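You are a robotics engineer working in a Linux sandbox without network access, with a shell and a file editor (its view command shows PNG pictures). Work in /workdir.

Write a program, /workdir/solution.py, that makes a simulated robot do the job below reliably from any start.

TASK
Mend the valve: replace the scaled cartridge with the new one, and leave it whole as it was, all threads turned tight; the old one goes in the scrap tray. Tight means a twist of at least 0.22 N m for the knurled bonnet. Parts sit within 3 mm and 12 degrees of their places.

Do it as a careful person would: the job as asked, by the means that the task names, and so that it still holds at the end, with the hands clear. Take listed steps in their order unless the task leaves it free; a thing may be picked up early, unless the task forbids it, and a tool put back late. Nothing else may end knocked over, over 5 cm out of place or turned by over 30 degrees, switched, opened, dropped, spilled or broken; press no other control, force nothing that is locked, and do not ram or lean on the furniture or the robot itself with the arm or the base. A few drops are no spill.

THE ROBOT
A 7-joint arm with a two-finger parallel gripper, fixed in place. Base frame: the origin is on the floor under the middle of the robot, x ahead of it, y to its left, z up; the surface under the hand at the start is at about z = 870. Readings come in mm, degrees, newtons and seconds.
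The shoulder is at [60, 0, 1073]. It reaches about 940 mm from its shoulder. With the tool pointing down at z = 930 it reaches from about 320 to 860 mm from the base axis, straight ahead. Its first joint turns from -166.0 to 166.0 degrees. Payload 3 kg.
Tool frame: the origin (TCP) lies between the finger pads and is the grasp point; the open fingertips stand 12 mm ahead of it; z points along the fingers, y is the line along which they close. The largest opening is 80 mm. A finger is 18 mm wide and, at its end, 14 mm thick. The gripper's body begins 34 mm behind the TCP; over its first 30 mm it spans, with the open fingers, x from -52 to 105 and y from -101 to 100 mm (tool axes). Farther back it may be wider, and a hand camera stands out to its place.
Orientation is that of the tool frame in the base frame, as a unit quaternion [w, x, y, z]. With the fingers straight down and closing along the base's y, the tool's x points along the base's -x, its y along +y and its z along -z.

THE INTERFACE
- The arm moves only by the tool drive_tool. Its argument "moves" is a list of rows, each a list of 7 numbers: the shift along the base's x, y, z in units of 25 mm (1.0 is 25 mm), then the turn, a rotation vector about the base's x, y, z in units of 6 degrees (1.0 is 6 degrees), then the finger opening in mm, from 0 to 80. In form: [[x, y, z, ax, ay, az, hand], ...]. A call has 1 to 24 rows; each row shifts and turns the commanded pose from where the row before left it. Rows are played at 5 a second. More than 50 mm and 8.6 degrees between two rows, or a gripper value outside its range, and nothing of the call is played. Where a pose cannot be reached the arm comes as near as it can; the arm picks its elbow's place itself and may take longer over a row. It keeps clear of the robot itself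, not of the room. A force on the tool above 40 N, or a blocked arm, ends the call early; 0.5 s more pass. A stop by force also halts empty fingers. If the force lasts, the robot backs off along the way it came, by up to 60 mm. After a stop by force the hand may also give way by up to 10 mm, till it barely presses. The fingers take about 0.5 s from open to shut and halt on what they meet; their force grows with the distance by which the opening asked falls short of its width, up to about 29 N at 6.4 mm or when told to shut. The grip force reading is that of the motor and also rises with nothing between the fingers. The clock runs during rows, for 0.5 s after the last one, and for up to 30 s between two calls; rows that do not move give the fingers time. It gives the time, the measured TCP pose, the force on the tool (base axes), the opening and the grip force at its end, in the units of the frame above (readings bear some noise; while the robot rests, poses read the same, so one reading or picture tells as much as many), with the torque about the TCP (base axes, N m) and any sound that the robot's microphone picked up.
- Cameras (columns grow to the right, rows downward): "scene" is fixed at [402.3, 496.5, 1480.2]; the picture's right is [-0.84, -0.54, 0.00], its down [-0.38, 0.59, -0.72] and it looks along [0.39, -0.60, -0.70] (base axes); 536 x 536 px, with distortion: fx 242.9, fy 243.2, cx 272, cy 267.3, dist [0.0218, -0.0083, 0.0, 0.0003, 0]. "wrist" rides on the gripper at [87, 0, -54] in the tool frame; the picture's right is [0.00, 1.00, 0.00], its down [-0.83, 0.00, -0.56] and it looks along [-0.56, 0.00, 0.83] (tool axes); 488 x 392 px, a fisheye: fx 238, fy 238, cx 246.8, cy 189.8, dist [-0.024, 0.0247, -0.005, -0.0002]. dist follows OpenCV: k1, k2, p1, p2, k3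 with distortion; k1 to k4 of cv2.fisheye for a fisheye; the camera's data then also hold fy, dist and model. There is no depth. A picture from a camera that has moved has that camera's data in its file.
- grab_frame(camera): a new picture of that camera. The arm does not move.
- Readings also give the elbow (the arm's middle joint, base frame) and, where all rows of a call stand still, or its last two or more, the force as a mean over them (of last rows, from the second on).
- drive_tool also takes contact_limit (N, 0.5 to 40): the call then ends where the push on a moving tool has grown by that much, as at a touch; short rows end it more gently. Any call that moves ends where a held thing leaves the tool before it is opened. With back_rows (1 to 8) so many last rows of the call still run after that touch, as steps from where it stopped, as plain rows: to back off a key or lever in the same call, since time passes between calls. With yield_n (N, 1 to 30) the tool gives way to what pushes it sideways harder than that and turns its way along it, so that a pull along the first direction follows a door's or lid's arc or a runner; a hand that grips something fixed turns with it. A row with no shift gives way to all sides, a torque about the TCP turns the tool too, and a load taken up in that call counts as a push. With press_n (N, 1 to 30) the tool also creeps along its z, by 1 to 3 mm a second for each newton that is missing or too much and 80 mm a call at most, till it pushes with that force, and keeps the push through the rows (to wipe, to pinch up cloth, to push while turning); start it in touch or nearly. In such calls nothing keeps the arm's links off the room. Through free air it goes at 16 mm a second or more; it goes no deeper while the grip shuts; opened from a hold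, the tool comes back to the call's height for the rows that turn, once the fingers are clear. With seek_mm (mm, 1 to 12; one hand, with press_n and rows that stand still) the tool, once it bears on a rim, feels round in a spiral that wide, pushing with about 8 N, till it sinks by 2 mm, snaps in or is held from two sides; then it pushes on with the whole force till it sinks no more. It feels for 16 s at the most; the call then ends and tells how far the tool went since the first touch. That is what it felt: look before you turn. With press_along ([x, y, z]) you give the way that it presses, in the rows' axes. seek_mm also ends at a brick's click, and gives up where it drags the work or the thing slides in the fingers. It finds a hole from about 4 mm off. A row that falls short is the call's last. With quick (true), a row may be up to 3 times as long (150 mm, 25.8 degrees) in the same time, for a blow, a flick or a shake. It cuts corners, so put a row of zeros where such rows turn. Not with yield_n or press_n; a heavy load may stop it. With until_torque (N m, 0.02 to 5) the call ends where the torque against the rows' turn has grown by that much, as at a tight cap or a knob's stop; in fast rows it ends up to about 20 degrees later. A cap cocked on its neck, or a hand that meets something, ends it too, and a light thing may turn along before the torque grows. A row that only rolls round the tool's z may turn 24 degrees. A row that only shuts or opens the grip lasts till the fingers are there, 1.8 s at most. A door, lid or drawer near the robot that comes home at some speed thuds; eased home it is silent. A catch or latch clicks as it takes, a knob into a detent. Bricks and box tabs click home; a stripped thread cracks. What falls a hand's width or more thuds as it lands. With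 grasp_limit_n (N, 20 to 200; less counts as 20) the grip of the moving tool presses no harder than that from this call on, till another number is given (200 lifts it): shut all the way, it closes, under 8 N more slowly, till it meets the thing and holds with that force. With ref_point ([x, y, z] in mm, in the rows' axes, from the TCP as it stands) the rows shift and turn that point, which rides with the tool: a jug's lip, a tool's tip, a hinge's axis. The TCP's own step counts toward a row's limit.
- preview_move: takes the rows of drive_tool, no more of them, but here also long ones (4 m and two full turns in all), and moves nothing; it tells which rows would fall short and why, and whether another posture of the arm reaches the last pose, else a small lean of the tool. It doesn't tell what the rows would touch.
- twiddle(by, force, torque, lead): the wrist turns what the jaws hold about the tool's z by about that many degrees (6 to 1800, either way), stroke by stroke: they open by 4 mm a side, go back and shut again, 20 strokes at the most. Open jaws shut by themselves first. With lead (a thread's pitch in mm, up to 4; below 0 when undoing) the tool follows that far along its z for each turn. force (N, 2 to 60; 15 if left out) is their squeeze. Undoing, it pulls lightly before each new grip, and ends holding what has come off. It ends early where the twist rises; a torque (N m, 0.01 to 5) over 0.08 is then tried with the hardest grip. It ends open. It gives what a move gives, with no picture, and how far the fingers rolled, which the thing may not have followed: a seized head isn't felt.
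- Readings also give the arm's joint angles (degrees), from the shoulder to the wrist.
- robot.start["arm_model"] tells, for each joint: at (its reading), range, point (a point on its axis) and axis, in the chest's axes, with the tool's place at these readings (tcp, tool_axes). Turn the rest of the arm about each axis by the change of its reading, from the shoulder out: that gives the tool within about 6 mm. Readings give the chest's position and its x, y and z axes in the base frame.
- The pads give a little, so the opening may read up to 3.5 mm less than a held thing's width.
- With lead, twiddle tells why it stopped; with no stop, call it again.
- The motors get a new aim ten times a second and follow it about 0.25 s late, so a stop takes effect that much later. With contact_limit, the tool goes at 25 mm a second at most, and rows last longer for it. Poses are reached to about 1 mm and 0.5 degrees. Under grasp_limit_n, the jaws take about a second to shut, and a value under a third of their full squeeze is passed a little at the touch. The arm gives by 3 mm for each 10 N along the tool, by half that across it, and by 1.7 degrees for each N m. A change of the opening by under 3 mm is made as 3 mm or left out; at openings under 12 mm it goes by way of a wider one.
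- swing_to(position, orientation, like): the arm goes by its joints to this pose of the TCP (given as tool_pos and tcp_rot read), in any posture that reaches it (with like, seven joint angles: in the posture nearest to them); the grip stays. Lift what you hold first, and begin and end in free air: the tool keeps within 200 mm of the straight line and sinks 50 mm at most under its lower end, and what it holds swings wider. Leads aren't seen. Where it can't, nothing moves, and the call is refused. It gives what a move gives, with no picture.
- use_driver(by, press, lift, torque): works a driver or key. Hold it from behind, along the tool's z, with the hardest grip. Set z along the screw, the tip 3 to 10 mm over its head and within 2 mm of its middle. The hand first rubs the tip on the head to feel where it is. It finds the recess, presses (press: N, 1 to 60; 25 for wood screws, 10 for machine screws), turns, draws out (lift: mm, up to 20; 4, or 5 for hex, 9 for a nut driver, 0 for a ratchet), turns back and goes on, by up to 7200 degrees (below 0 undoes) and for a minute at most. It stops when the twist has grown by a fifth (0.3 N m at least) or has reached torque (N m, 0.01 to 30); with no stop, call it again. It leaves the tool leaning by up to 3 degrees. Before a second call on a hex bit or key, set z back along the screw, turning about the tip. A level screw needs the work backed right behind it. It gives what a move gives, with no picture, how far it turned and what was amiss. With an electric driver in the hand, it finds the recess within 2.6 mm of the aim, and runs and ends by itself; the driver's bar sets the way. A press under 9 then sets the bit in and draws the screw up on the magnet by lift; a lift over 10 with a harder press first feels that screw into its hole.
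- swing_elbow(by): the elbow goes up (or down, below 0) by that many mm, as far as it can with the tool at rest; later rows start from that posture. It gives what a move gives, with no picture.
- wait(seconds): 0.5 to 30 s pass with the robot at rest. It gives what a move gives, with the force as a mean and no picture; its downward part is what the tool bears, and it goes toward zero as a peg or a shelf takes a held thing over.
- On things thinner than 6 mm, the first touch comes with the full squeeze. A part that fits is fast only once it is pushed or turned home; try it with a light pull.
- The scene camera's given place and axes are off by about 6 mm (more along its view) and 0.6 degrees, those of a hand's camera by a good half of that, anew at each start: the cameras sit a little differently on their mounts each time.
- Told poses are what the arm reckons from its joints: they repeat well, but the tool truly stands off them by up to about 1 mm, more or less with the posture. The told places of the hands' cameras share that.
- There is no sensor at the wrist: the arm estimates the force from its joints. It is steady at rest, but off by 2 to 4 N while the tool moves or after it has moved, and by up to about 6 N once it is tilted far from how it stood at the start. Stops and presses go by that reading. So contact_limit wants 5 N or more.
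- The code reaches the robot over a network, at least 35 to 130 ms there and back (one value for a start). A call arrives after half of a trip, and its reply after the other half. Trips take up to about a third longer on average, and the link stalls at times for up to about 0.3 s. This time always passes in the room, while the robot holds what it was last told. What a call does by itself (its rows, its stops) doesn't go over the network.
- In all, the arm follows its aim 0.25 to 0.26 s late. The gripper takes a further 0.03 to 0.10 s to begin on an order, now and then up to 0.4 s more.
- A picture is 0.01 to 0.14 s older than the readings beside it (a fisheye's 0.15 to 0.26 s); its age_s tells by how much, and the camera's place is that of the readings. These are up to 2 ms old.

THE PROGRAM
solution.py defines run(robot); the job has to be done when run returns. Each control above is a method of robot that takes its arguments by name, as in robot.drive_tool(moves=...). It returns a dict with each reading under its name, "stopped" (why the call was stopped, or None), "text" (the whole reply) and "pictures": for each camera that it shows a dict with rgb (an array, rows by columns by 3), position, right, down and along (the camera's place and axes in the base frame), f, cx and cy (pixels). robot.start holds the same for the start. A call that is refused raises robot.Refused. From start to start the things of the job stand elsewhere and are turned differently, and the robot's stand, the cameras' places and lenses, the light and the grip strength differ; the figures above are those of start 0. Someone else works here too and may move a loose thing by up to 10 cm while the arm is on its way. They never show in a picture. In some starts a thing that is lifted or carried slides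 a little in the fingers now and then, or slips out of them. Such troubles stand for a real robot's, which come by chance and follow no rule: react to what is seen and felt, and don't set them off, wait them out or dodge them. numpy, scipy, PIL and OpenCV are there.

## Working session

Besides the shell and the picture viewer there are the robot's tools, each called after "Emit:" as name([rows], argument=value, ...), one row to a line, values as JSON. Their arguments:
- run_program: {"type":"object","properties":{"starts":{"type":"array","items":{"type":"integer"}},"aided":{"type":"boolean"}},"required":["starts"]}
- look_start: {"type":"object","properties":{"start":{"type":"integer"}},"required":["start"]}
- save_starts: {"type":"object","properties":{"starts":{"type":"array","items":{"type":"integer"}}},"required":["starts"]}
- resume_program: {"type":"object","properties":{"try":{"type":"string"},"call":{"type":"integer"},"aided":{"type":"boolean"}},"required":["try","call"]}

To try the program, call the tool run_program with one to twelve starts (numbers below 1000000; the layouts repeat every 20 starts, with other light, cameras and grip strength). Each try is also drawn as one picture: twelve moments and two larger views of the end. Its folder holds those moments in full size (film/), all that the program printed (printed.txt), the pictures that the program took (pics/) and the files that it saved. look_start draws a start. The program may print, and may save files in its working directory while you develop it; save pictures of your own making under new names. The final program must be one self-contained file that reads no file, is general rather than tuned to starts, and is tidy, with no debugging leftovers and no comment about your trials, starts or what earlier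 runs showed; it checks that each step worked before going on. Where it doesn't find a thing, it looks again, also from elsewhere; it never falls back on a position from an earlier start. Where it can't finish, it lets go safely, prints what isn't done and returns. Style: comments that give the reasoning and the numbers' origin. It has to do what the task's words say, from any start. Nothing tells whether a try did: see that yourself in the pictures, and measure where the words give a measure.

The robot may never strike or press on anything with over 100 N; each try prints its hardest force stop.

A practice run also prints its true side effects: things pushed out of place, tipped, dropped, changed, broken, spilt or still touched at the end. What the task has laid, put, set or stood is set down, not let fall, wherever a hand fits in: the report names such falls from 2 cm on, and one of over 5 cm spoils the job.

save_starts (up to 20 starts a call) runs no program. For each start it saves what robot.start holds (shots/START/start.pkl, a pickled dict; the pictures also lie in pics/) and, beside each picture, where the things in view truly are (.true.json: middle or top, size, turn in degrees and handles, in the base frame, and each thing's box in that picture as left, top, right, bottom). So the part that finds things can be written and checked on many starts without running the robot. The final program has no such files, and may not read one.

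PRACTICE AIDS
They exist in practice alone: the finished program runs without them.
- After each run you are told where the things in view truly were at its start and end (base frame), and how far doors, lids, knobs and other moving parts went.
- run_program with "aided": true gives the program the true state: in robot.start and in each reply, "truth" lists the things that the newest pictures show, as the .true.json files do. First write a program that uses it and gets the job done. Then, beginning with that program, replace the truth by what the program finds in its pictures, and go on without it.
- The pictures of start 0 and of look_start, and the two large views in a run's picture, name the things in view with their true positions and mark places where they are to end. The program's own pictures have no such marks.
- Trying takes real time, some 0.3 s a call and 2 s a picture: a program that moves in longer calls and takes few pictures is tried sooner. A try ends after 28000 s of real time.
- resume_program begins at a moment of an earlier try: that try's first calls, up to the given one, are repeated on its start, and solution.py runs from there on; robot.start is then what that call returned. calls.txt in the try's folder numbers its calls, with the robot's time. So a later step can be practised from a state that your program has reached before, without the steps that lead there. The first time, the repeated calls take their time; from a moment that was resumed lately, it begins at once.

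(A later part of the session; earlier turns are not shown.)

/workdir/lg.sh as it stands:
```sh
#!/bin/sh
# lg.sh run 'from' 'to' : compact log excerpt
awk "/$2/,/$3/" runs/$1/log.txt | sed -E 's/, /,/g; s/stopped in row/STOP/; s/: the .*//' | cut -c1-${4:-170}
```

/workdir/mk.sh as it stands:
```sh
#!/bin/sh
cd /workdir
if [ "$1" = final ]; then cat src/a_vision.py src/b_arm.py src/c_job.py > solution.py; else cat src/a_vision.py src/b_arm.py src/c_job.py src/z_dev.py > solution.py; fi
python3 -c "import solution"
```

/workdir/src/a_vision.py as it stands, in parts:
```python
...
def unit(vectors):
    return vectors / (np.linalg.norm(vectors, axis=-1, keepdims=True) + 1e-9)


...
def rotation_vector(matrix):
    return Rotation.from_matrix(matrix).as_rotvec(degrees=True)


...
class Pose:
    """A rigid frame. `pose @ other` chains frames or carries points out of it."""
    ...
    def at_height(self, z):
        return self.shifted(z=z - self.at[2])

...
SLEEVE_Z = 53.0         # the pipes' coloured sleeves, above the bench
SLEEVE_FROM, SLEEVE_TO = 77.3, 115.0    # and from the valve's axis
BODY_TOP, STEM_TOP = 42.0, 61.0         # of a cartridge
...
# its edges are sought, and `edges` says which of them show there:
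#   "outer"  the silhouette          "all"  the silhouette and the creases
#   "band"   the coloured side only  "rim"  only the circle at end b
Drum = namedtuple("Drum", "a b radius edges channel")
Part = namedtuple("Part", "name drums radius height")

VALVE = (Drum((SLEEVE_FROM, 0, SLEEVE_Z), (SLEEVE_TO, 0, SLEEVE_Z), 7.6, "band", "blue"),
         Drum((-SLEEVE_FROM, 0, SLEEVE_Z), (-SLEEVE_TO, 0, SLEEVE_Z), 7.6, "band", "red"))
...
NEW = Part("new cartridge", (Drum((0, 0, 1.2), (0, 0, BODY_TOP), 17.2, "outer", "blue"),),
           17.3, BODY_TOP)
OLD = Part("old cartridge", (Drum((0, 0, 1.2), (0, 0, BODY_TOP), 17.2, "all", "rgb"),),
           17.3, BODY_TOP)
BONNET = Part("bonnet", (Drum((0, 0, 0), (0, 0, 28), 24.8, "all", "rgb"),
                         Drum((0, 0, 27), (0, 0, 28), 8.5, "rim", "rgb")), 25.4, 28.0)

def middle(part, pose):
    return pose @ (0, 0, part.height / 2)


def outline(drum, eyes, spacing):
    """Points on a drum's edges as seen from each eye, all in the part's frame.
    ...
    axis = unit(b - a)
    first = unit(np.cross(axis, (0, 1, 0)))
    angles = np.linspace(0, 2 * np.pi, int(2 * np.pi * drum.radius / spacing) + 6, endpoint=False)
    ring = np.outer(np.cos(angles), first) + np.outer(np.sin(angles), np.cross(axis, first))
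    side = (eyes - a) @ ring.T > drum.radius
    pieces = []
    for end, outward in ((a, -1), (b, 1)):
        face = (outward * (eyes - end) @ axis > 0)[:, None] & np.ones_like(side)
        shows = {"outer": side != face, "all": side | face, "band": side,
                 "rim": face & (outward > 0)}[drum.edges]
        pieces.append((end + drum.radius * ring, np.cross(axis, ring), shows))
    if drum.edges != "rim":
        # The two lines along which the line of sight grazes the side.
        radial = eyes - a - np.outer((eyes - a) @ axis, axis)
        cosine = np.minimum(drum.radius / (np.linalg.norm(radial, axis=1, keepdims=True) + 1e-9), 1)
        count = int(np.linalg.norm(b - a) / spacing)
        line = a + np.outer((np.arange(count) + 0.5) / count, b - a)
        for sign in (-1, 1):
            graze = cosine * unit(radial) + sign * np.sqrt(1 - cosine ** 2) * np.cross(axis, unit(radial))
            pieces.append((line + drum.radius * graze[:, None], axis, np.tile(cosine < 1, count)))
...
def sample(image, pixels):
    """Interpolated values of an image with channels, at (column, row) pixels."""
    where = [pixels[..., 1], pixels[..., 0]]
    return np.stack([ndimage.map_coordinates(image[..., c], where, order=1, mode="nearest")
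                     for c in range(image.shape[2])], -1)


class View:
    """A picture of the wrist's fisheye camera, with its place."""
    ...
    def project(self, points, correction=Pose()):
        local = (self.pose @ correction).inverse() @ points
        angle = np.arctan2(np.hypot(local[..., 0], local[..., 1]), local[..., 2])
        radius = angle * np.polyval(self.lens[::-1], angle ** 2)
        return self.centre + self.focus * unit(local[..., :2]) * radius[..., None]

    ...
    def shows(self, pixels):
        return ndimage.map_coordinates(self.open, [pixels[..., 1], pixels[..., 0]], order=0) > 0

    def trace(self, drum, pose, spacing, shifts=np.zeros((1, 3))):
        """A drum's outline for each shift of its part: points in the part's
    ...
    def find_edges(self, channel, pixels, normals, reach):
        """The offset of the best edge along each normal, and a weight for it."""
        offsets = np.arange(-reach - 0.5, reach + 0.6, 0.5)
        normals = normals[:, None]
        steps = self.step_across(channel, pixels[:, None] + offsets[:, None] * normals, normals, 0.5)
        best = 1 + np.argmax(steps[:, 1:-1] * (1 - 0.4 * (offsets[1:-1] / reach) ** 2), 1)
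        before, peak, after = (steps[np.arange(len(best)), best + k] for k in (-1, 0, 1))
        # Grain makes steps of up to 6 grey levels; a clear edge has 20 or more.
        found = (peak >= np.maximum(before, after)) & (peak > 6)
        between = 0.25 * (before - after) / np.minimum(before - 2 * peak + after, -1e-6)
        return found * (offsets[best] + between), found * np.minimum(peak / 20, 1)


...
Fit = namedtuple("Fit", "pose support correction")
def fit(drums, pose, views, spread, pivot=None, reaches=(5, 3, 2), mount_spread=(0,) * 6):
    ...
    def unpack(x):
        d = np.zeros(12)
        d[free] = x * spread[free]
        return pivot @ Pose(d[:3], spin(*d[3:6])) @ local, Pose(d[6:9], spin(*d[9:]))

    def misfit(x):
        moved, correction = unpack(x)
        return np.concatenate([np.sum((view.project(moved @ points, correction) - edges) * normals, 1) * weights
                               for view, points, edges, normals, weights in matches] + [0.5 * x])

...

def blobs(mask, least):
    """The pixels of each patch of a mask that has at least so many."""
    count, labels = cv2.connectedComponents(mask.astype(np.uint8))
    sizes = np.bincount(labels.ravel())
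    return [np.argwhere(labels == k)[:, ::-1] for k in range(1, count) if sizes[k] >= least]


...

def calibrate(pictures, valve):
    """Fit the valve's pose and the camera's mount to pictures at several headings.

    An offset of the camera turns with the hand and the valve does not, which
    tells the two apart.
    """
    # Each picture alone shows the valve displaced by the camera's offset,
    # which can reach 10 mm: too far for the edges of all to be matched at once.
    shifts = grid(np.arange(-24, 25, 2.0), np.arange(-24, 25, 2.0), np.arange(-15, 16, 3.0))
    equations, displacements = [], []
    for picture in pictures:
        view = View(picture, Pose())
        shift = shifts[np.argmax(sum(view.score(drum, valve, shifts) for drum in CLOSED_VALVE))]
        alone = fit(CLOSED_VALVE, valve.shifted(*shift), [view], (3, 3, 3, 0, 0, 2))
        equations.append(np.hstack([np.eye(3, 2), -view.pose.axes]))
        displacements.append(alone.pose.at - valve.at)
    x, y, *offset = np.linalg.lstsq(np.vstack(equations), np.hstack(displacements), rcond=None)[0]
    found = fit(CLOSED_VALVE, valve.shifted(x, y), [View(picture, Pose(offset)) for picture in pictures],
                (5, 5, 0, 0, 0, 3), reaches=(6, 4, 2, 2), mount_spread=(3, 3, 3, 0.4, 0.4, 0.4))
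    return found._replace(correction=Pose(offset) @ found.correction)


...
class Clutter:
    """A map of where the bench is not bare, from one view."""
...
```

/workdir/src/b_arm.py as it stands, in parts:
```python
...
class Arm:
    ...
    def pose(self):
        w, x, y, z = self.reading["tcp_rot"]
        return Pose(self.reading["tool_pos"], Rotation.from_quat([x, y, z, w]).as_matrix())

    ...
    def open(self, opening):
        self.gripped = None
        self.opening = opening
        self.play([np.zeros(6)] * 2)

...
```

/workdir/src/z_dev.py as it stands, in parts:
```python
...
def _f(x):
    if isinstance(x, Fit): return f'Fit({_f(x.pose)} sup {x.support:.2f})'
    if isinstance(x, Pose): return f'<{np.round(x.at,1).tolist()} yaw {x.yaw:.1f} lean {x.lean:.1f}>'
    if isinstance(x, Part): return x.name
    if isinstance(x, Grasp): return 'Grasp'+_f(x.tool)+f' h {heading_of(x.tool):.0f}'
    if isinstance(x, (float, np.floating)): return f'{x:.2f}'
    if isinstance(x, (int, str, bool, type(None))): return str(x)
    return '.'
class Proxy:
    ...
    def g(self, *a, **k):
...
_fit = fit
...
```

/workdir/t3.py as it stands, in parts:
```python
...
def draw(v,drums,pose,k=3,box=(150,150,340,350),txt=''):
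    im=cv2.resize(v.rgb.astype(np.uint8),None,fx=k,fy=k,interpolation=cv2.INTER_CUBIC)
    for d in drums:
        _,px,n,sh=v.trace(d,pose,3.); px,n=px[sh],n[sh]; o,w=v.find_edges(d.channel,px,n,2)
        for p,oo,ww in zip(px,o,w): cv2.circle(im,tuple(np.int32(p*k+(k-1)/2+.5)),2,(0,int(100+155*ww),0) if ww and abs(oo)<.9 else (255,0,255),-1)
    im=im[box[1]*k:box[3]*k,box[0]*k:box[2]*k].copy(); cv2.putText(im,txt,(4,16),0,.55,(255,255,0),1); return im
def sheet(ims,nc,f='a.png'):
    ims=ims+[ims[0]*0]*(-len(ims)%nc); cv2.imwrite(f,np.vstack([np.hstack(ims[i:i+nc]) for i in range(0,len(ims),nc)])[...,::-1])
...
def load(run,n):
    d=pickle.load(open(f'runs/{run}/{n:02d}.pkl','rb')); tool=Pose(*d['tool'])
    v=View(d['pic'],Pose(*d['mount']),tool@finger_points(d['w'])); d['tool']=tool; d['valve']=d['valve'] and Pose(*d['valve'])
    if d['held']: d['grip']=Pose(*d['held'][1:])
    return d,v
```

View /workdir/a.png

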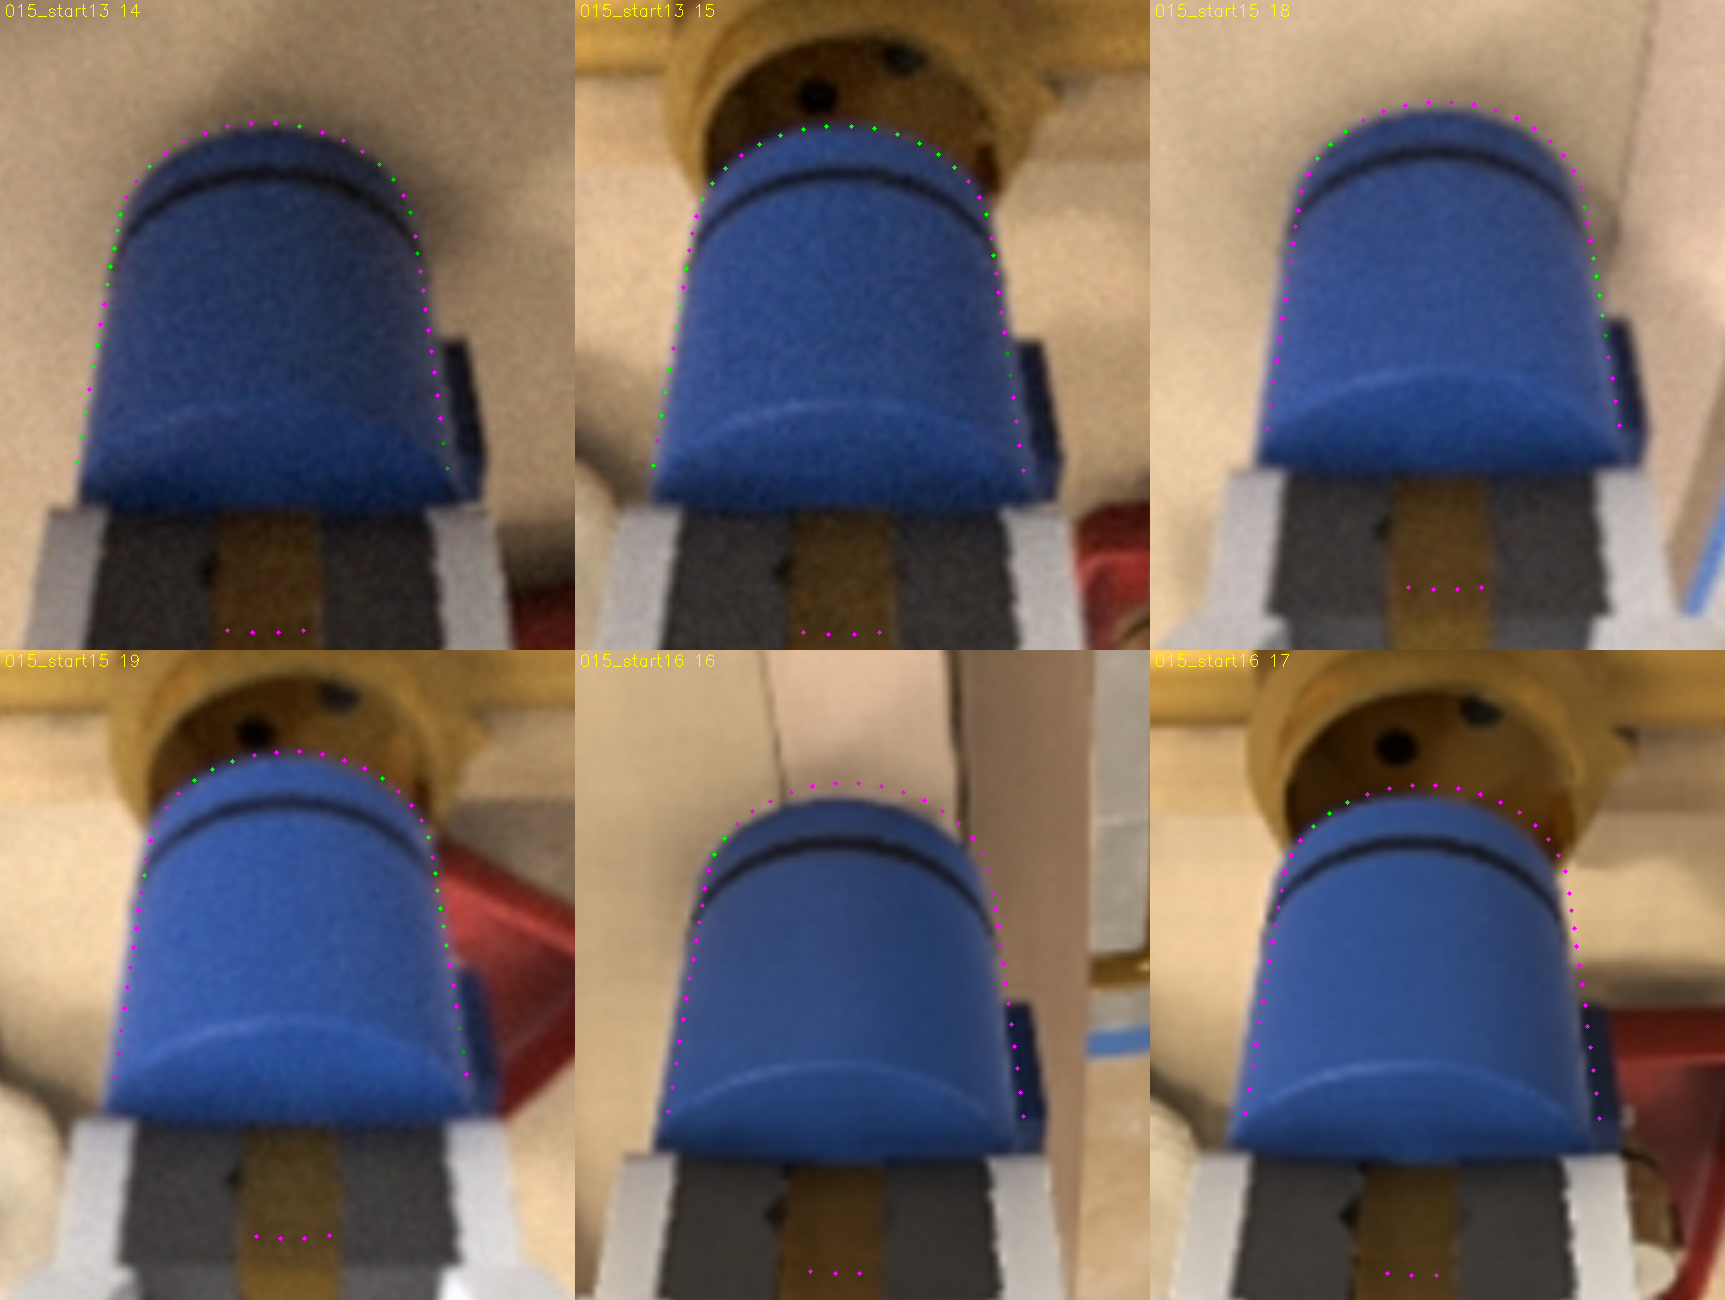

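```bash
cd /workdir && for s in 12 15; do ./lg.sh 015_start$s '>> tighten' 'zzz' | grep -B9 -A3 '<< tighten' | sed -E 's/ S\[.*N\[[^ ]*//' ; done; tail -12 runs/015_start15/calls.txt | cut -c1-300; ls runs/015_start15 | tr '\n' ' '; python3 -c "
import pickle;d=pickle.load(open('runs/015_start15/22.pkl','rb'));print(d['truth']['knurled bonnet'])"; ./lg.sh 015_start12 '>> feed <.6...., 1...., 967' '>> screw_down' | tail -16 | sed -E 's/ S\[.*N\[[^ ]*//'
```

```text
#282 t413.8 1r  [603.1,126.0,977.8] h96.3 l0.5 F [-5.8,-1.5,11.0] Mz 0.22 w 51.0 K[604,125,973]-41/0 V[604,125,920]-90 
#283 t414.5 1r  [603.1,126.0,977.7] h94.8 l0.5 F [-6.2,-1.5,10.5] Mz 0.2 w 51.0 K[604,125,973]-43/0 V[604,125,920]-90 
#284 t415.3 1r  [603.1,126.0,977.7] h92.4 l0.5 F [-0.2,-0.1,8.4] Mz 0.14 w 51.0 K[604,125,973]-45/0 V[604,125,920]-90 
#285 t416.0 1r  [603.1,126.0,977.7] h90.5 l0.5 F [-5.9,-0.9,9.2] Mz 0.27 w 51.0 K[604,125,973]-47/0 V[604,125,920]-90 
#286 t416.8 1r  [603.1,126.0,977.6] h88.9 l0.5 F [-2.5,-1.0,9.5] Mz 0.29 w 51.0 K[604,125,973]-48/0 V[604,125,920]-90 
#287 t417.6 1r  [603.1,126.1,977.5] h87.2 l0.5 F [-2.8,-1.5,10.0] Mz 0.48 w 51.0 K[604,125,973]-50/0 V[604,125,920]-90 
#288 t418.4 1r  [603.2,126.1,977.5] h85.4 l0.5 F [-0.4,-1.7,7.0] Mz 0.3 w 51.0 K[604,125,973]-52/0 V[604,125,920]-90 
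#289 t419.3 1r  [603.3,126.3,977.4] h83.7 l0.5 F [-5.2,-0.8,9.9] Mz 0.82 w 51.0 K[604,126,973]-53/0 V[604,126,920]-90 
#290 t420.0 1r  [603.6,126.9,977.4] h81.2 l0.5 F [-1.2,-0.2,9.8] Mz 0.64 w 51.0 K[604,126,973]-55/0 V[604,126,920]-90 
<< tighten True 
#291 t421.8 2r  [603.4,126.9,977.5] h81.2 l0.5 F [-0.2,0.0,0.6] Mz 0.1 w 67.0 K[604,126,973]-54/0 V[604,126,920]-90 
#292 t423.4 5r  [602.7,125.9,1056.3] h80.2 l0.3 F [-1.1,-0.4,-0.9] Mz 0.01 w 67.0 K[604,126,973]-54/0 V[604,126,920]-90 
<< screw_down None 
#237 t354.8 1r  [606.9,276.5,977.8] h111.5 l0.4 F [-4.1,-1.4,9.1] Mz -0.01 w 50.8 K[607,277,973]-27/0 V[607,277,920]-90 
#238 t355.6 1r  [606.9,276.5,977.8] h109.2 l0.4 F [-1.3,-0.2,9.9] Mz 0.07 w 50.8 K[607,277,973]-30/0 V[607,277,920]-90 
#239 t356.3 1r  [606.9,276.5,977.8] h107.4 l0.4 F [-4.1,-2.1,10.1] Mz 0.06 w 50.8 K[607,277,973]-32/0 V[607,277,920]-90 
#240 t357.1 1r  [606.9,276.5,977.8] h105.3 l0.4 F [-1.4,1.6,3.7] Mz -0.03 w 50.8 K[607,277,973]-34/0 V[607,277,920]-90 
#241 t357.9 1r  [606.9,276.5,977.7] h103.6 l0.4 F [1.2,1.5,4.4] Mz 0.22 w 50.8 K[607,277,973]-35/0 V[607,277,920]-90 
#242 t358.6 1r  [607.0,276.6,977.6] h101.8 l0.2 F [-3.2,-1.6,5.7] Mz 0.17 w 50.8 K[607,277,973]-37/0 V[607,277,920]-90 
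#243 t359.4 1r  [607.0,276.6,977.6] h100.0 l0.2 F [-3.1,-0.3,5.9] Mz 0.31 w 50.8 K[607,277,973]-39/0 V[607,277,920]-90 
#244 t360.1 1r  [607.2,276.9,977.7] h98.3 l0.4 F [-0.1,-0.1,8.3] Mz 0.53 w 50.8 K[607,277,973]-41/0 V[607,277,920]-90 
#245 t360.9 1r  [607.3,277.2,977.7] h96.3 l0.3 F [-0.8,0.1,8.2] Mz 0.95 w 50.8 K[607,277,973]-42/0 V[607,277,920]-91 
<< tighten True 
#246 t362.4 2r  [607.2,277.1,977.6] h96.3 l0.3 F [0.5,0.4,-0.5] Mz 0.14 w 67.0 K[607,277,973]-42/0 V[607,277,920]-91 
#247 t364.0 5r  [606.2,277.3,1055.9] h95.4 l0.3 F [0.6,-0.3,0.8] Mz -0.13 w 67.0 K[607,277,973]-42/0 V[607,277,920]-91 
<< screw_down None 
239 356.3 s drive_tool
240 357.1 s drive_tool
241 357.9 s drive_tool
242 358.6 s drive_tool
243 359.4 s drive_tool
244 360.1 s drive_tool
245 360.9 s drive_tool
246 362.4 s drive_tool
247 364.0 s drive_tool
248 364.9 s drive_tool
249 365.9 s drive_tool
250 365.9 s grab_frame
01.pkl 02.pkl 03.pkl 04.pkl 05.pkl 06.pkl 07.pkl 08.pkl 09.pkl 10.pkl 11.pkl 12.pkl 13.pkl 14.pkl 15.pkl 16.pkl 17.pkl 18.pkl 19.pkl 20.pkl 21.pkl 22.pkl 23.pkl 24.pkl 25.pkl 26.pkl 27.pkl 28.pkl 29.pkl calls.txt film film.png log.txt pics printed.txt solution.py {'name': 'knurled bonnet', 'centre': [621.0, 150.0, 884.0], 'size': [51.0, 51.0, 28.0], 'yaw': -74.0, 'tilt': 0, 'foot_top_z': [870.0, 898.0]}
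#191 t305.5 8r conta [602.3,129.8,987.9] h101.7 l1.1 F [0.0,0.2,2.5] Mz 0.14 w 50.0 K[603,128,984]-45/1 V[604,125,920]-90 STOP 4
#192 t307.0 5r  [602.8,129.6,1023.7] h101.7 l1.2 F [-0.4,-0.3,-0.2] Mz 0.06 w 50.0 K[604,128,1020]-45/1 V[604,125,920]-90 
#193 PIC 32 K[604,128,1020]-45/1 V[604,125,920]-90
>> check_grip .
     fit check_grip Fit(<[603.3,128.1,1006.8] yaw 11.4 lean 0.4> sup 0.70)
<< check_grip None grip <[2.0,-0.1,16.9] yaw -89.7 lean 178.7>[-0.023  0.003 -1.   ] part <[603.3,128.1,1006.8] yaw 11.4 lean 0.4>
#194 t308.1 2r  [603.0,126.6,1024.1] h102.2 l1.1 F [-0.7,0.7,-0.2] Mz 0.14 w 50.0 K[604,125,1020]-44/1 V[604,125,920]-90 
#195 t308.8 1r  [603.0,126.6,1024.2] h102.2 l1.1 F [-0.7,0.8,-0.2] Mz 0.13 w 50.0 K[604,125,1020]-44/1 V[604,125,920]-90 
#196 t314.2 24r conta [602.8,126.3,988.1] h102.2 l1.1 F [-0.3,0.7,1.2] Mz 0.25 w 50.0 K[604,124,984]-44/1 V[604,125,920]-90 
#197 t315.5 8r conta [602.8,126.0,987.3] h102.2 l1.1 F [0.0,0.1,2.4] Mz 0.22 w 50.0 K[604,124,984]-44/1 V[604,125,920]-90 STOP 4
#198 t316.8 7r conta [602.8,126.0,987.3] h102.3 l1.3 F [-0.3,0.3,2.3] Mz 0.22 w 50.0 K[604,124,984]-44/1 V[604,125,920]-90 STOP 4
<< feed None 
#199 t317.9 2r  [602.6,126.0,987.1] h102.3 l1.4 F [0.4,0.3,2.2] Mz 0.21 w 66.0 K[604,125,981]-44/0 V[604,125,920]-90 
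#200 t318.9 2r  [603.4,127.0,986.3] h102.3 l0.2 F [-0.3,0.0,0.6] Mz 0.14 w 66.0 K[604,125,981]-44/0 V[604,125,920]-90 
#201 t319.6 1r  [603.3,126.9,986.3] h102.3 l0.2 F [-0.2,-0.1,0.5] Mz 0.14 w 66.0 K[604,125,981]-44/0 V[604,125,920]-90 
>> screw_down
```

```bash
cd /workdir && cat > t5.py <<'E'
from t3 import *
def around(v,p,r): 
    c=np.int32(v.project(p)); c=np.clip(c,r,(488-r,392-r)); return (c[0]-r,c[1]-r,c[0]+r,c[1]+r)
if __name__=='__main__':
  ims=[]
  for run,n,part,at in [('015_start12',17,BONNET,(620.5,3.5,870)),('015_start12',20,BONNET,(620.5,3.5,870)),('015_start12',21,BONNET,(620.5,3.5,870)),('015_start12',33,BONNET,None),('015_start13',16,NEW,None),('015_start16',18,NEW,None)]:
    d,v=load(run,n); p=Pose(at) if at else d['valve'].at_height(959 if part is BONNET else 942)
    ims.append(draw(v,part.drums,p,k=4,box=around(v,middle(part,p),65),txt=f'{run} {n}'))
  sheet(ims,3)
E
python3 t5.py
```

```text
(no output)
```

View /workdir/a.png

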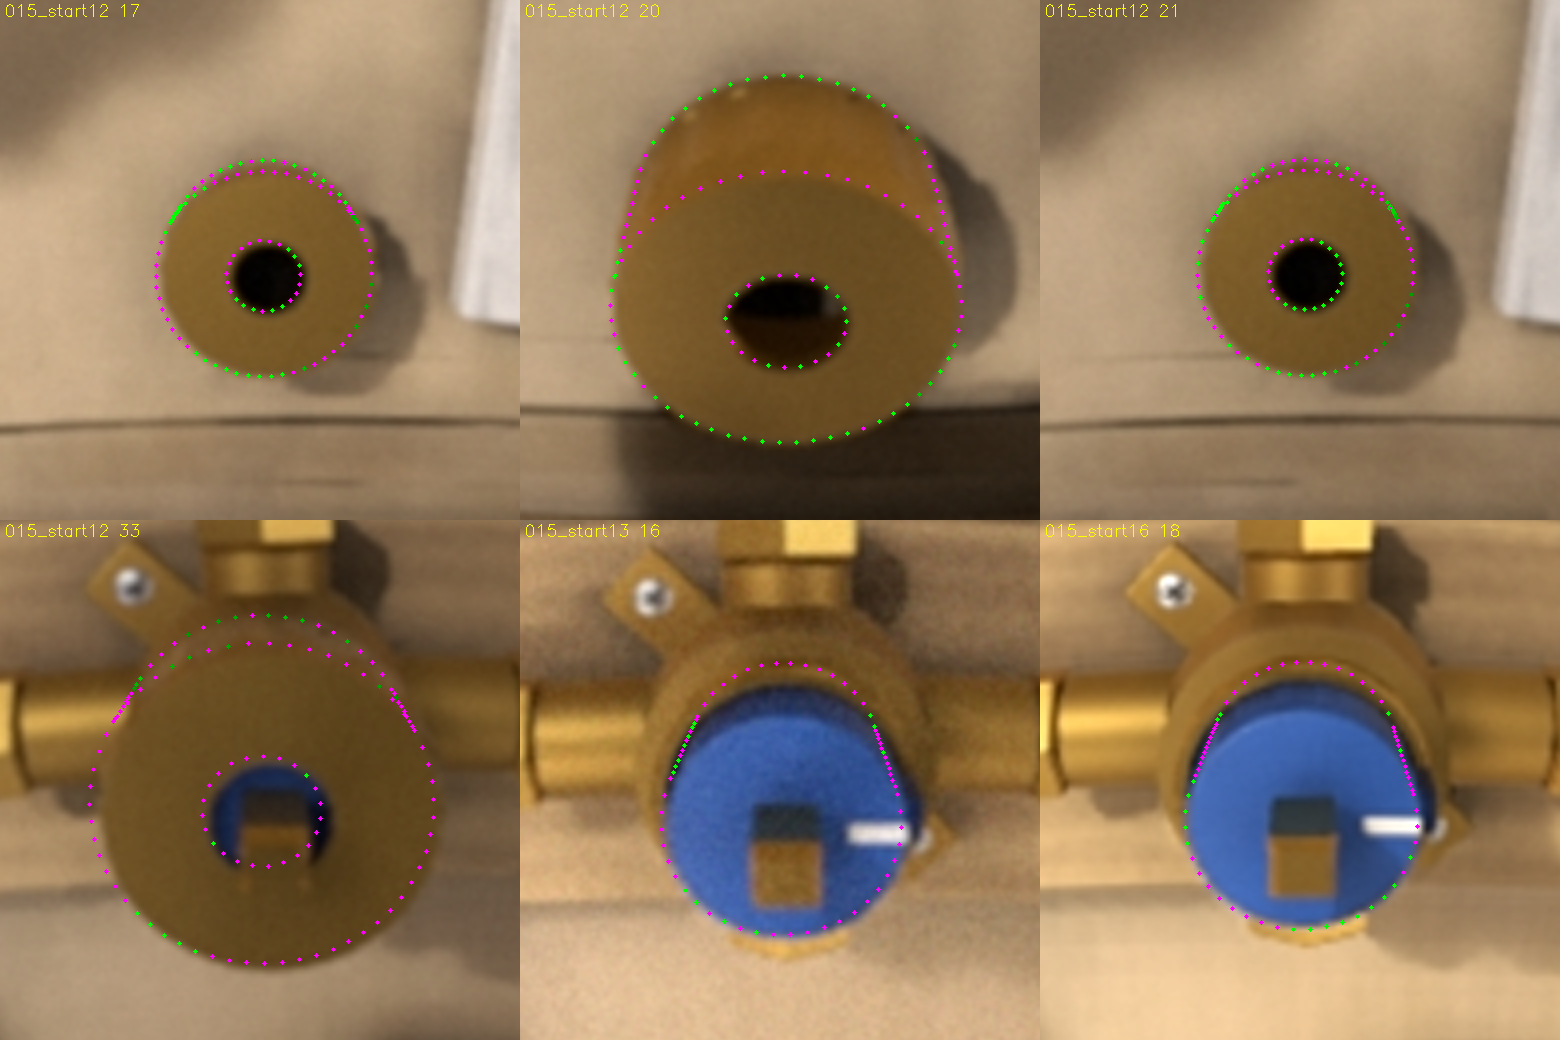

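```bash
cd /workdir && cat > t6.py <<'E'
from t3 import *
import os
NAMES={'new cartridge':NEW,'knurled bonnet':BONNET,'scaled cartridge':OLD}
def groups(name,runs):
    G={}
    for r in runs:
        for f in sorted(glob.glob(r+'/*.pkl')):
            d=pickle.load(open(f,'rb'))
            if 'w' not in d or not np.any(d['mount'][0]) or name not in d['truth']: continue
            t=d['truth'][name]; z=t['foot_top_z'][0]
            if t['tilt']>0 or z not in (869,870,871,874,959,958,960): continue
            z=959 if z>950 else 874 if z==874 else 870
            dd,v=load(r[5:],int(f[-6:-4])); c=np.array([*t['centre'][:2],z])
            if np.linalg.norm(v.pose.at-c)>300 or not v.shows(v.project(c[None]+(0,0,15)))[0] or np.linalg.norm(v.project(c)-v.centre)>130: continue
            if name!='knurled bonnet': c[:2]-=1.5*np.array([np.cos(np.radians(t['yaw']-90)),np.sin(np.radians(t['yaw']-90))])
            G.setdefault((r,tuple(t['centre']),t['yaw']),(c,[]))[1].append(v)
    return list(G.values())
if __name__=='__main__':
  runs=sorted(glob.glob('runs/015*'))
  for name,mk,p0 in [('new cartridge',lambda p:(Drum((0,0,p[0]),(0,0,p[1]),p[2],'outer','blue'),),[1.2,42,17.2]),
                   ('knurled bonnet',lambda p:(Drum((0,0,p[0]),(0,0,p[1]),p[2],'outer','rgb'),Drum((0,0,27),(0,0,28),p[3],'rim','rgb')),[0,28,24.8,8.5]),
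                   ('scaled cartridge',lambda p:(Drum((0,0,p[0]),(0,0,p[1]),p[2],'outer','rgb'),),[1.2,42,17.2])]:
    G=groups(name,runs); p=np.array(p0,float); print(name,len(G),sum(len(g[1]) for g in G))
    P=[Pose(c) for c,_ in G]
    for it in range(5):
        P=[S._fit(mk(p),q,vs,(2,2,0,0,0,0),reaches=(4,2)).pose for q,(c,vs) in zip(P,G)]
        A=[];B=[];K=[]
        for gi,(q,(c,vs)) in enumerate(zip(P,G)):
            for v in vs:
                for k,dr in enumerate(mk(p)):
                    pts,px,n,sh=v.trace(dr,q,2.); pts,px,n=pts[sh],px[sh],n[sh]
                    o,w=v.find_edges(dr.channel,px,n,3); J=np.zeros((len(o),len(p)+1+2*len(G)))
                    rad=unit(pts*(1,1,0)); dz=np.sum((v.project(q@(pts+(0,0,1)))-px)*n,1); drr=np.sum((v.project(q@(pts+rad))-px)*n,1)
                    if k==0: J[:,0]=dz*(abs(pts[:,2]-p[0])<1e-6); J[:,1]=dz*(abs(pts[:,2]-p[1])<1e-6); J[:,2]=drr
                    else: J[:,3]=drr
                    J[:,len(p)]=1
                    for a in (0,1): J[:,len(p)+1+2*gi+a]=np.sum((v.project(q@(pts+np.eye(3)[a]))-px)*n,1)
                    w=w/np.sqrt(1+(o/.8)**2); A.append(J*w[:,None]); B.append(o*w)
        A=np.vstack(A);B=np.hstack(B); x=np.linalg.lstsq(A,B,rcond=None)[0]; A[:,len(p)]=0; y=np.linalg.lstsq(A,B,rcond=None)[0]; 
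        print('  with px bias',np.round(p+x[:len(p)],2),round(x[len(p)],2),' without',np.round(p+y[:len(p)],2)); p=p+y[:len(p)]
E
python3 t6.py
```

```text
new cartridge 13 34
  with px bias [ 1.1  41.38 17.51] -0.31  without [ 1.31 41.28 17.23]
  with px bias [ 1.09 41.14 17.51] -0.3  without [ 1.3  41.05 17.24]
  with px bias [ 1.08 41.06 17.52] -0.3  without [ 1.29 40.96 17.25]
  with px bias [ 1.07 40.99 17.52] -0.29  without [ 1.28 40.89 17.26]
  with px bias [ 1.07 40.95 17.5 ] -0.27  without [ 1.26 40.86 17.26]
knurled bonnet 29 46
  with px bias [-0.07 28.18 25.06  8.62] -0.22  without [-0.09 28.14 24.92  8.48]
  with px bias [-0.12 28.2  25.18  8.62] -0.25  without [-0.13 28.15 25.02  8.46]
  with px bias [-0.15 28.17 25.25  8.6 ] -0.26  without [-0.17 28.12 25.09  8.44]
  with px bias [-0.17 28.15 25.3   8.6 ] -0.27  without [-0.19 28.1  25.13  8.43]
  with px bias [-0.18 28.15 25.33  8.59] -0.28  without [-0.2  28.09 25.15  8.42]
scaled cartridge 4 12
  with px bias [ 1.01 42.01 17.71] -0.46  without [ 1.28 41.81 17.27]
  with px bias [ 1.12 41.93 17.68] -0.38  without [ 1.34 41.77 17.32]
  with px bias [ 1.03 41.92 17.82] -0.5  without [ 1.32 41.71 17.34]
  with px bias [ 1.06 41.9  17.84] -0.51  without [ 1.36 41.68 17.36]
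  with px bias [ 1.06 41.86 17.83] -0.49  without [ 1.34 41.65 17.37]
```

```bash
cd /workdir && python3 - <<'E'
s=open('src/a_vision.py').read()
a=s.index('VALVE = (Drum('); b=s.index('def middle(')
s=s[:a]+'''VALVE = (Drum((SLEEVE_FROM, 0, SLEEVE_Z), (SLEEVE_TO, 0, SLEEVE_Z), 7.8, "band", "blue"),
         Drum((-SLEEVE_FROM, 0, SLEEVE_Z), (-SLEEVE_TO, 0, SLEEVE_Z), 7.8, "band", "red"))
CLOSED_VALVE = VALVE + (Drum((0, 0, 89), (0, 0, 117), 25.0, "rim", "rgb"),)
# A cartridge's ends are chamfered by 1 mm.
NEW = Part("new cartridge", (Drum((0, 0, 1), (0, 0, BODY_TOP - 1), 17.5, "outer", "blue"),), 17.5, BODY_TOP)
OLD = Part("old cartridge", (Drum((0, 0, 1), (0, 0, BODY_TOP - 0.5), 17.6, "outer", "rgb"),), 17.5, BODY_TOP)
BONNET = Part("bonnet", (Drum((0, 0, 0), (0, 0, 28), 25.3, "outer", "rgb"),
                         Drum((0, 0, 27), (0, 0, 28), 8.6, "rim", "rgb")), 25.4, 28.0)


'''+s[b:]
s=s.replace('SLEEVE_FROM, SLEEVE_TO = 77.3, 115.0 ','SLEEVE_FROM, SLEEVE_TO = 77.1, 115.2 ')
s=s.replace('''        return found * (offsets[best] + between), found''','''        # The parts are darker than the bench, whose light spills 0.3 px over them.
        return found * (offsets[best] + between + 0.3), found''')
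open('src/a_vision.py','w').write(s)
E
./mk.sh; cat > t7.py <<'E'
from t3 import *
runs=sorted(glob.glob('runs/015*'))
for rr in (24.6,24.9,25.2,25.5):
  S.CLOSED_VALVE=S.VALVE+(Drum((0,0,89),(0,0,117),rr,'rim','rgb'),); o=[]
  for r in runs:
    ds=[pickle.load(open(f,'rb')) for f in sorted(glob.glob(r+'/*.pkl'))[1:5]]
    f=S.calibrate([d['pic'] for d in ds],Pose(*ds[0]['valve'])); o.append(f.support)
    if rr==24.9: print(r,S._f(f),np.round(f.correction.at,1),np.round(rotation_vector(f.correction.axes),2),np.round(load(r[5:],6)[0]['mount'][0],1))
  print(rr,np.round(o,2))
E
python3 t7.py; cat > t8.py <<'E'
from t3 import *
for r in sorted(glob.glob(sys.argv[1])):
  for f in sorted(glob.glob(r+'/*.pkl')):
    d,v=load(r[5:],int(f[-6:-4]))
    if not d['held']: continue
    part={p.name:p for p in (NEW,OLD,BONNET)}[d['held'][0]]; t=d['truth'][{NEW.name:'new cartridge',OLD.name:'scaled cartridge',BONNET.name:'knurled bonnet'}[part.name]]
    c=np.array([*t['centre'][:2],t['foot_top_z'][0]])
    if part is not BONNET: c[:2]-=1.5*np.array([np.cos(np.radians(t['yaw']-90)),np.sin(np.radians(t['yaw']-90))])
    o=[]
    for sp in ((3,.5,3,0,0,0),(3,.5,3,.5,4,0)):
        g=S._fit(part.drums,Pose(c),[v],sp,d['tool'],(6,4,2,2)); o.append(f"{g.support:.2f} {np.round((g.pose.at-c)@d['tool'].axes,1)} lean {g.pose.lean:.1f}")
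    print(f[5:],part.name[:3],t['tilt'],' | '.join(o))
E
python3 t8.py 'runs/015*'
```

```text
24.6 [0.67 0.78 0.6  0.68 0.71 0.63 0.7  0.69]
runs/015_start10 Fit(<[604.5, 226.0, 870.0] yaw 179.7 lean 0.0> sup 0.64) [-0.9  3.4 10.8] [-0.05 -0.2   0.39] [-0.8  3.5 11. ]
runs/015_start11 Fit(<[505.3, 225.8, 870.0] yaw -179.4 lean 0.0> sup 0.80) [-1.2  0.6 -2.8] [-0.26  0.19 -0.65] [-1.   0.6 -2.6]
runs/015_start12 Fit(<[604.5, 126.5, 870.0] yaw 178.3 lean 0.0> sup 0.62) [ 3.   1.6 -2.7] [ 0.26 -1.23  2.  ] [ 3.1  1.7 -2.8]
runs/015_start13 Fit(<[605.0, 125.9, 870.0] yaw 179.9 lean 0.0> sup 0.66) [ 1.7  0.2 -0.1] [ 0.13 -0.02  0.06] [ 1.7  0.3 -0.1]
runs/015_start14 Fit(<[554.9, 174.6, 870.0] yaw -179.5 lean 0.0> sup 0.72) [-2.7 -1.2 -0.3] [-0.2   0.39 -0.29] [-2.7 -1.  -0.3]
runs/015_start15 Fit(<[605.5, 275.1, 870.0] yaw 179.1 lean 0.0> sup 0.61) [ 0.1  0.8 -4.7] [-0.55 -0.02  0.44] [ 0.1  1.1 -4.6]
runs/015_start16 Fit(<[555.5, 175.7, 870.0] yaw 179.2 lean 0.0> sup 0.71) [ 3.7 -1.  -4.7] [ 0.21 -0.41  0.57] [ 3.3 -0.9 -4.5]
runs/015_start17 Fit(<[556.4, 225.3, 870.0] yaw -179.8 lean 0.0> sup 0.66) [-4.   3.2  3.2] [-0.3   0.39  0.26] [-4.1  3.3  3.4]
24.9 [0.64 0.8  0.62 0.66 0.72 0.61 0.71 0.66]
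25.2 [0.59 0.74 0.57 0.63 0.67 0.6  0.68 0.62]
25.5 [0.54 0.69 0.53 0.59 0.6  0.56 0.6  0.58]
015_start12/09.pkl old 1 0.58 [ 0.2  1.1 -1.4] lean 0.0 | 0.54 [ 0.5  1.1 -1.7] lean 0.8
015_start12/14.pkl new 0 0.69 [ 0.5  1.  -1.1] lean 0.0 | 0.58 [ 0.9  1.  -1.5] lean 0.7
015_start12/15.pkl new 1 0.69 [ 0.6  1.6 -1.3] lean 0.0 | 0.60 [ 0.7  1.5 -1.2] lean 0.8
015_start12/26.pkl bon 0 0.83 [-1.  -0.1 -0.6] lean 0.0 | 0.83 [-1.  -0.1 -0.6] lean 0.1
015_start12/27.pkl bon 0 0.79 [-0.8  0.2 -0.4] lean 0.0 | 0.72 [-0.9  0.2 -0.3] lean 0.2
015_start12/28.pkl bon 1 0.80 [-1.2  0.3 -0.7] lean 0.0 | 0.74 [-1.3  0.3 -0.7] lean 0.3
015_start12/29.pkl bon 1 0.66 [-0.8 -0.  -1.6] lean 0.0 | 0.70 [-1.4 -0.2 -1.2] lean 0.9
015_start12/30.pkl bon 1 0.70 [-0.6  0.1 -1.3] lean 0.0 | 0.71 [-1.   0.1 -1. ] lean 0.8
015_start12/31.pkl bon 1 0.66 [-0.7  0.2 -1.2] lean 0.0 | 0.71 [-1.2  0.3 -0.8] lean 1.1
015_start12/32.pkl bon 1 0.73 [-0.9  0.7 -1.4] lean 0.0 | 0.72 [-1.3  0.7 -1.2] lean 0.9
015_start13/09.pkl old 1 0.75 [-0.1  1.5 -1.9] lean 0.0 | 0.69 [-0.5  1.6 -1.9] lean 1.7
015_start13/14.pkl new 0 0.56 [-1.4  0.5 -1.5] lean 0.0 | 0.54 [-1.3  0.5 -1.4] lean 0.8
015_start13/15.pkl new 0 0.57 [-1.   0.1 -1. ] lean 0.0 | 0.60 [-0.5 -0.  -1.2] lean 1.5
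015_start15/09.pkl old 0 0.68 [ 1.2  0.4 -3.4] lean 0.0 | 0.66 [ 1.2  0.4 -3.4] lean 0.3
015_start15/18.pkl new 0 0.59 [-0.  -0.4 -1.8] lean 0.0 | 0.63 [ 0.1 -0.5 -2.1] lean 0.5
015_start15/19.pkl new 0 0.54 [ 0.8 -0.3 -1.3] lean 0.0 | 0.57 [ 1.2 -0.3 -1.7] lean 1.0
015_start15/27.pkl bon 0 0.80 [ 0.8 -0.4 -0.3] lean 0.0 | 0.76 [ 1.  -0.5 -0.4] lean 0.2
015_start15/28.pkl bon 0 0.63 [ 0.9 -0.8 -0.3] lean 0.0 | 0.66 [ 1.1 -0.8 -0.4] lean 0.4
015_start16/11.pkl old 0 0.78 [ 1.2 -0.6 -3.3] lean 0.0 | 0.83 [ 1.4 -0.6 -3.3] lean 1.2
015_start16/16.pkl new 0 0.61 [-0.2 -0.5 -1.9] lean 0.0 | 0.63 [-0.1 -0.6 -2.1] lean 0.2
015_start16/17.pkl new 0 0.61 [-0.6 -0.8 -1.5] lean 0.0 | 0.57 [-0.6 -0.8 -1.5] lean 0.1
```

```bash
cd /workdir && python3 - <<'E'
s=open('src/a_vision.py').read()
s=s.replace('''#   "outer"  the silhouette          "all"  the silhouette and the creases
#   "band"   the coloured side only  "rim"  only the circle at end b
''','''#   "outer"  the silhouette          "crown"  only its arc at end b
#   "band"   the side's outline      "rim"    the whole circle at end b
''')
s=s.replace('''        shows = {"outer": side != face, "all": side | face, "band": side,
                 "rim": face & (outward > 0)}[drum.edges]''','''        shows = {"outer": side != face, "crown": face & ~side & (outward > 0),
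                 "band": side, "rim": face & (outward > 0)}[drum.edges]''')
s=s.replace('''    if drum.edges != "rim":''','''    if drum.edges in ("outer", "band"):''')
s=s.replace('''25.0, "rim", "rgb"),)''','''25.3, "crown", "rgb"),)''')
a=s.index('    def misfit(x):'); b=s.index('def blobs(')
s=s[:a]+'''    def misses(x):
        moved, correction = unpack(x)
        return np.concatenate([np.sum((view.project(moved @ points, correction) - edges) * normals, 1)
                               for view, points, edges, normals, _ in matches])

    def cost(x):
        # Edges that belong to something else count no more than a near miss.
        miss = misses(x)
        return np.r_[weights * miss / np.hypot(1, 2 * miss / reach), x]

    x = np.zeros(free.sum())
    for reach in reaches:
        moved, correction = unpack(x)
        matches = []
        for view in views:
            for drum in drums:
                points, _, normals, shown = view.trace(drum, moved, 3.0)
                points, normals = points[shown], normals[shown]
                pixels = view.project(moved @ points, correction)
                offsets, weights = view.find_edges(drum.channel, pixels, normals, reach)
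                matches.append((view, points, pixels + offsets[:, None] * normals, normals, weights))
        weights = np.concatenate([match[-1] for match in matches])
        x = least_squares(cost, x, max_nfev=15).x
    moved, correction = unpack(x)
    # A few points at the picture's border must not pass for a whole outline.
    return Fit(moved, np.sum(weights * (abs(misses(x)) < 1.2)) / max(len(weights), 24), correction)


'''+s[b:]
s=s.replace("mount_spread=(3, 3, 3, 0.4, 0.4, 0.4))","mount_spread=(3, 3, 3, MS, MS, MS))").replace("def calibrate(","MS=0.2\ndef calibrate(")
open('src/a_vision.py','w').write(s)
E
./mk.sh; cat > t7.py <<'E'
from t3 import *
runs=sorted(glob.glob('runs/015*'))
for S.MS in (.4,.2,.1):
  for r in runs:
    ds=[pickle.load(open(f,'rb')) for f in sorted(glob.glob(r+'/*.pkl'))[1:5]]
    f=S.calibrate([d['pic'] for d in ds],Pose(*ds[0]['valve']))
    print(S.MS,r,S._f(f),np.round(f.correction.at,1),np.round(rotation_vector(f.correction.axes),2))
E
python3 t7.py; cat > t9.py <<'E'
from t3 import *
ims=[]
for r in sorted(glob.glob(sys.argv[1]))[:8]:
    d6,_=load(r[5:],6); d=pickle.load(open(r+'/02.pkl','rb')); v=View(d['pic'],Pose(*d6['mount'])); c=Clutter(v,d6['valve'].at)
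    im=sample(v.rgb,v.project(c.places)); im[c.map]=im[c.map]*.5+(127,0,127); ims.append(cv2.resize(im[::-1,::-1].astype(np.uint8),None,fx=2,fy=2,interpolation=cv2.INTER_NEAREST))
sheet(ims,4)
E
python3 t9.py 'runs/015*'
```

```text
0.4 runs/015_start10 Fit(<[604.2, 226.2, 870.0] yaw -180.0 lean 0.0> sup 0.64) [-1.4  4.4 11. ] [0.14 0.01 0.07]
0.4 runs/015_start11 Fit(<[505.2, 225.9, 870.0] yaw -180.0 lean 0.0> sup 0.79) [-0.7  1.5 -2.7] [-0.1  -0.03 -0.16]
0.4 runs/015_start12 Fit(<[604.4, 126.7, 870.0] yaw -179.6 lean 0.0> sup 0.64) [ 0.9  2.3 -2.6] [ 0.35 -0.31  0.05]
0.4 runs/015_start13 Fit(<[605.0, 126.0, 870.0] yaw 179.9 lean 0.0> sup 0.72) [ 1.4  0.7 -0.3] [0.17 0.03 0.08]
0.4 runs/015_start14 Fit(<[554.8, 174.6, 870.0] yaw -179.9 lean 0.0> sup 0.75) [-2.2 -0.5 -0.4] [-0.09  0.21  0.07]
0.4 runs/015_start15 Fit(<[605.5, 275.2, 870.0] yaw 179.4 lean 0.0> sup 0.63) [-0.2  1.4 -4.8] [-0.45  0.08  0.19]
0.4 runs/015_start16 Fit(<[555.4, 175.8, 870.0] yaw 179.8 lean 0.0> sup 0.75) [ 2.9 -0.4 -4.7] [ 0.31 -0.13  0.09]
0.4 runs/015_start17 Fit(<[556.4, 225.4, 870.0] yaw -179.8 lean 0.0> sup 0.74) [-4.1  4.   3.5] [-0.15  0.4   0.28]
0.2 runs/015_start10 Fit(<[604.3, 226.2, 870.0] yaw -179.9 lean 0.0> sup 0.64) [-1.5  4.3 10.9] [0.12 0.04 0.05]
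0.2 runs/015_start11 Fit(<[505.2, 225.9, 870.0] yaw 180.0 lean 0.0> sup 0.80) [-0.7  1.5 -2.7] [-0.08 -0.05 -0.07]
0.2 runs/015_start12 Fit(<[604.4, 126.7, 870.0] yaw -179.5 lean 0.0> sup 0.64) [ 0.6  2.1 -2.6] [ 0.29 -0.22 -0.06]
0.2 runs/015_start13 Fit(<[605.0, 126.0, 870.0] yaw 180.0 lean 0.0> sup 0.71) [ 1.4  0.5 -0.3] [0.15 0.05 0.05]
0.2 runs/015_start14 Fit(<[554.8, 174.6, 870.0] yaw -179.9 lean 0.0> sup 0.74) [-2.1 -0.5 -0.4] [-0.09  0.18  0.07]
0.2 runs/015_start15 Fit(<[605.4, 275.2, 870.0] yaw 179.4 lean 0.0> sup 0.63) [-0.2  1.7 -4.7] [-0.37  0.12  0.11]
0.2 runs/015_start16 Fit(<[555.4, 175.7, 870.0] yaw 179.9 lean 0.0> sup 0.74) [ 2.8 -0.6 -4.8] [ 0.25 -0.08  0.  ]
0.2 runs/015_start17 Fit(<[556.4, 225.4, 870.0] yaw -179.7 lean 0.0> sup 0.71) [-3.9  4.   3.5] [-0.15  0.37  0.2 ]
0.1 runs/015_start10 Fit(<[604.3, 226.2, 870.0] yaw -179.9 lean 0.0> sup 0.65) [-1.4  4.1 10.8] [0.07 0.02 0.02]
0.1 runs/015_start11 Fit(<[505.2, 225.9, 870.0] yaw 179.9 lean 0.0> sup 0.79) [-0.8  1.7 -2.6] [-0.03 -0.03 -0.02]
0.1 runs/015_start12 Fit(<[604.5, 126.7, 870.0] yaw -179.4 lean 0.0> sup 0.59) [ 0.1  1.4 -3. ] [ 0.13 -0.11 -0.04]
0.1 runs/015_start13 Fit(<[605.0, 126.0, 870.0] yaw 180.0 lean 0.0> sup 0.71) [ 1.5  0.3 -0.4] [0.09 0.02 0.02]
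0.1 runs/015_start14 Fit(<[554.7, 174.6, 870.0] yaw -180.0 lean 0.0> sup 0.73) [-1.9 -0.4 -0.3] [-0.05  0.11  0.05]
0.1 runs/015_start15 Fit(<[605.3, 275.2, 870.0] yaw 179.4 lean 0.0> sup 0.63) [-0.   2.5 -4.3] [-0.18  0.07  0.04]
0.1 runs/015_start16 Fit(<[555.4, 175.7, 870.0] yaw 179.9 lean 0.0> sup 0.76) [ 2.6 -0.9 -5. ] [ 0.16 -0.04 -0.01]
0.1 runs/015_start17 Fit(<[556.4, 225.4, 870.0] yaw -179.7 lean 0.0> sup 0.69) [-3.3  4.2  3.7] [-0.09  0.22  0.11]
```

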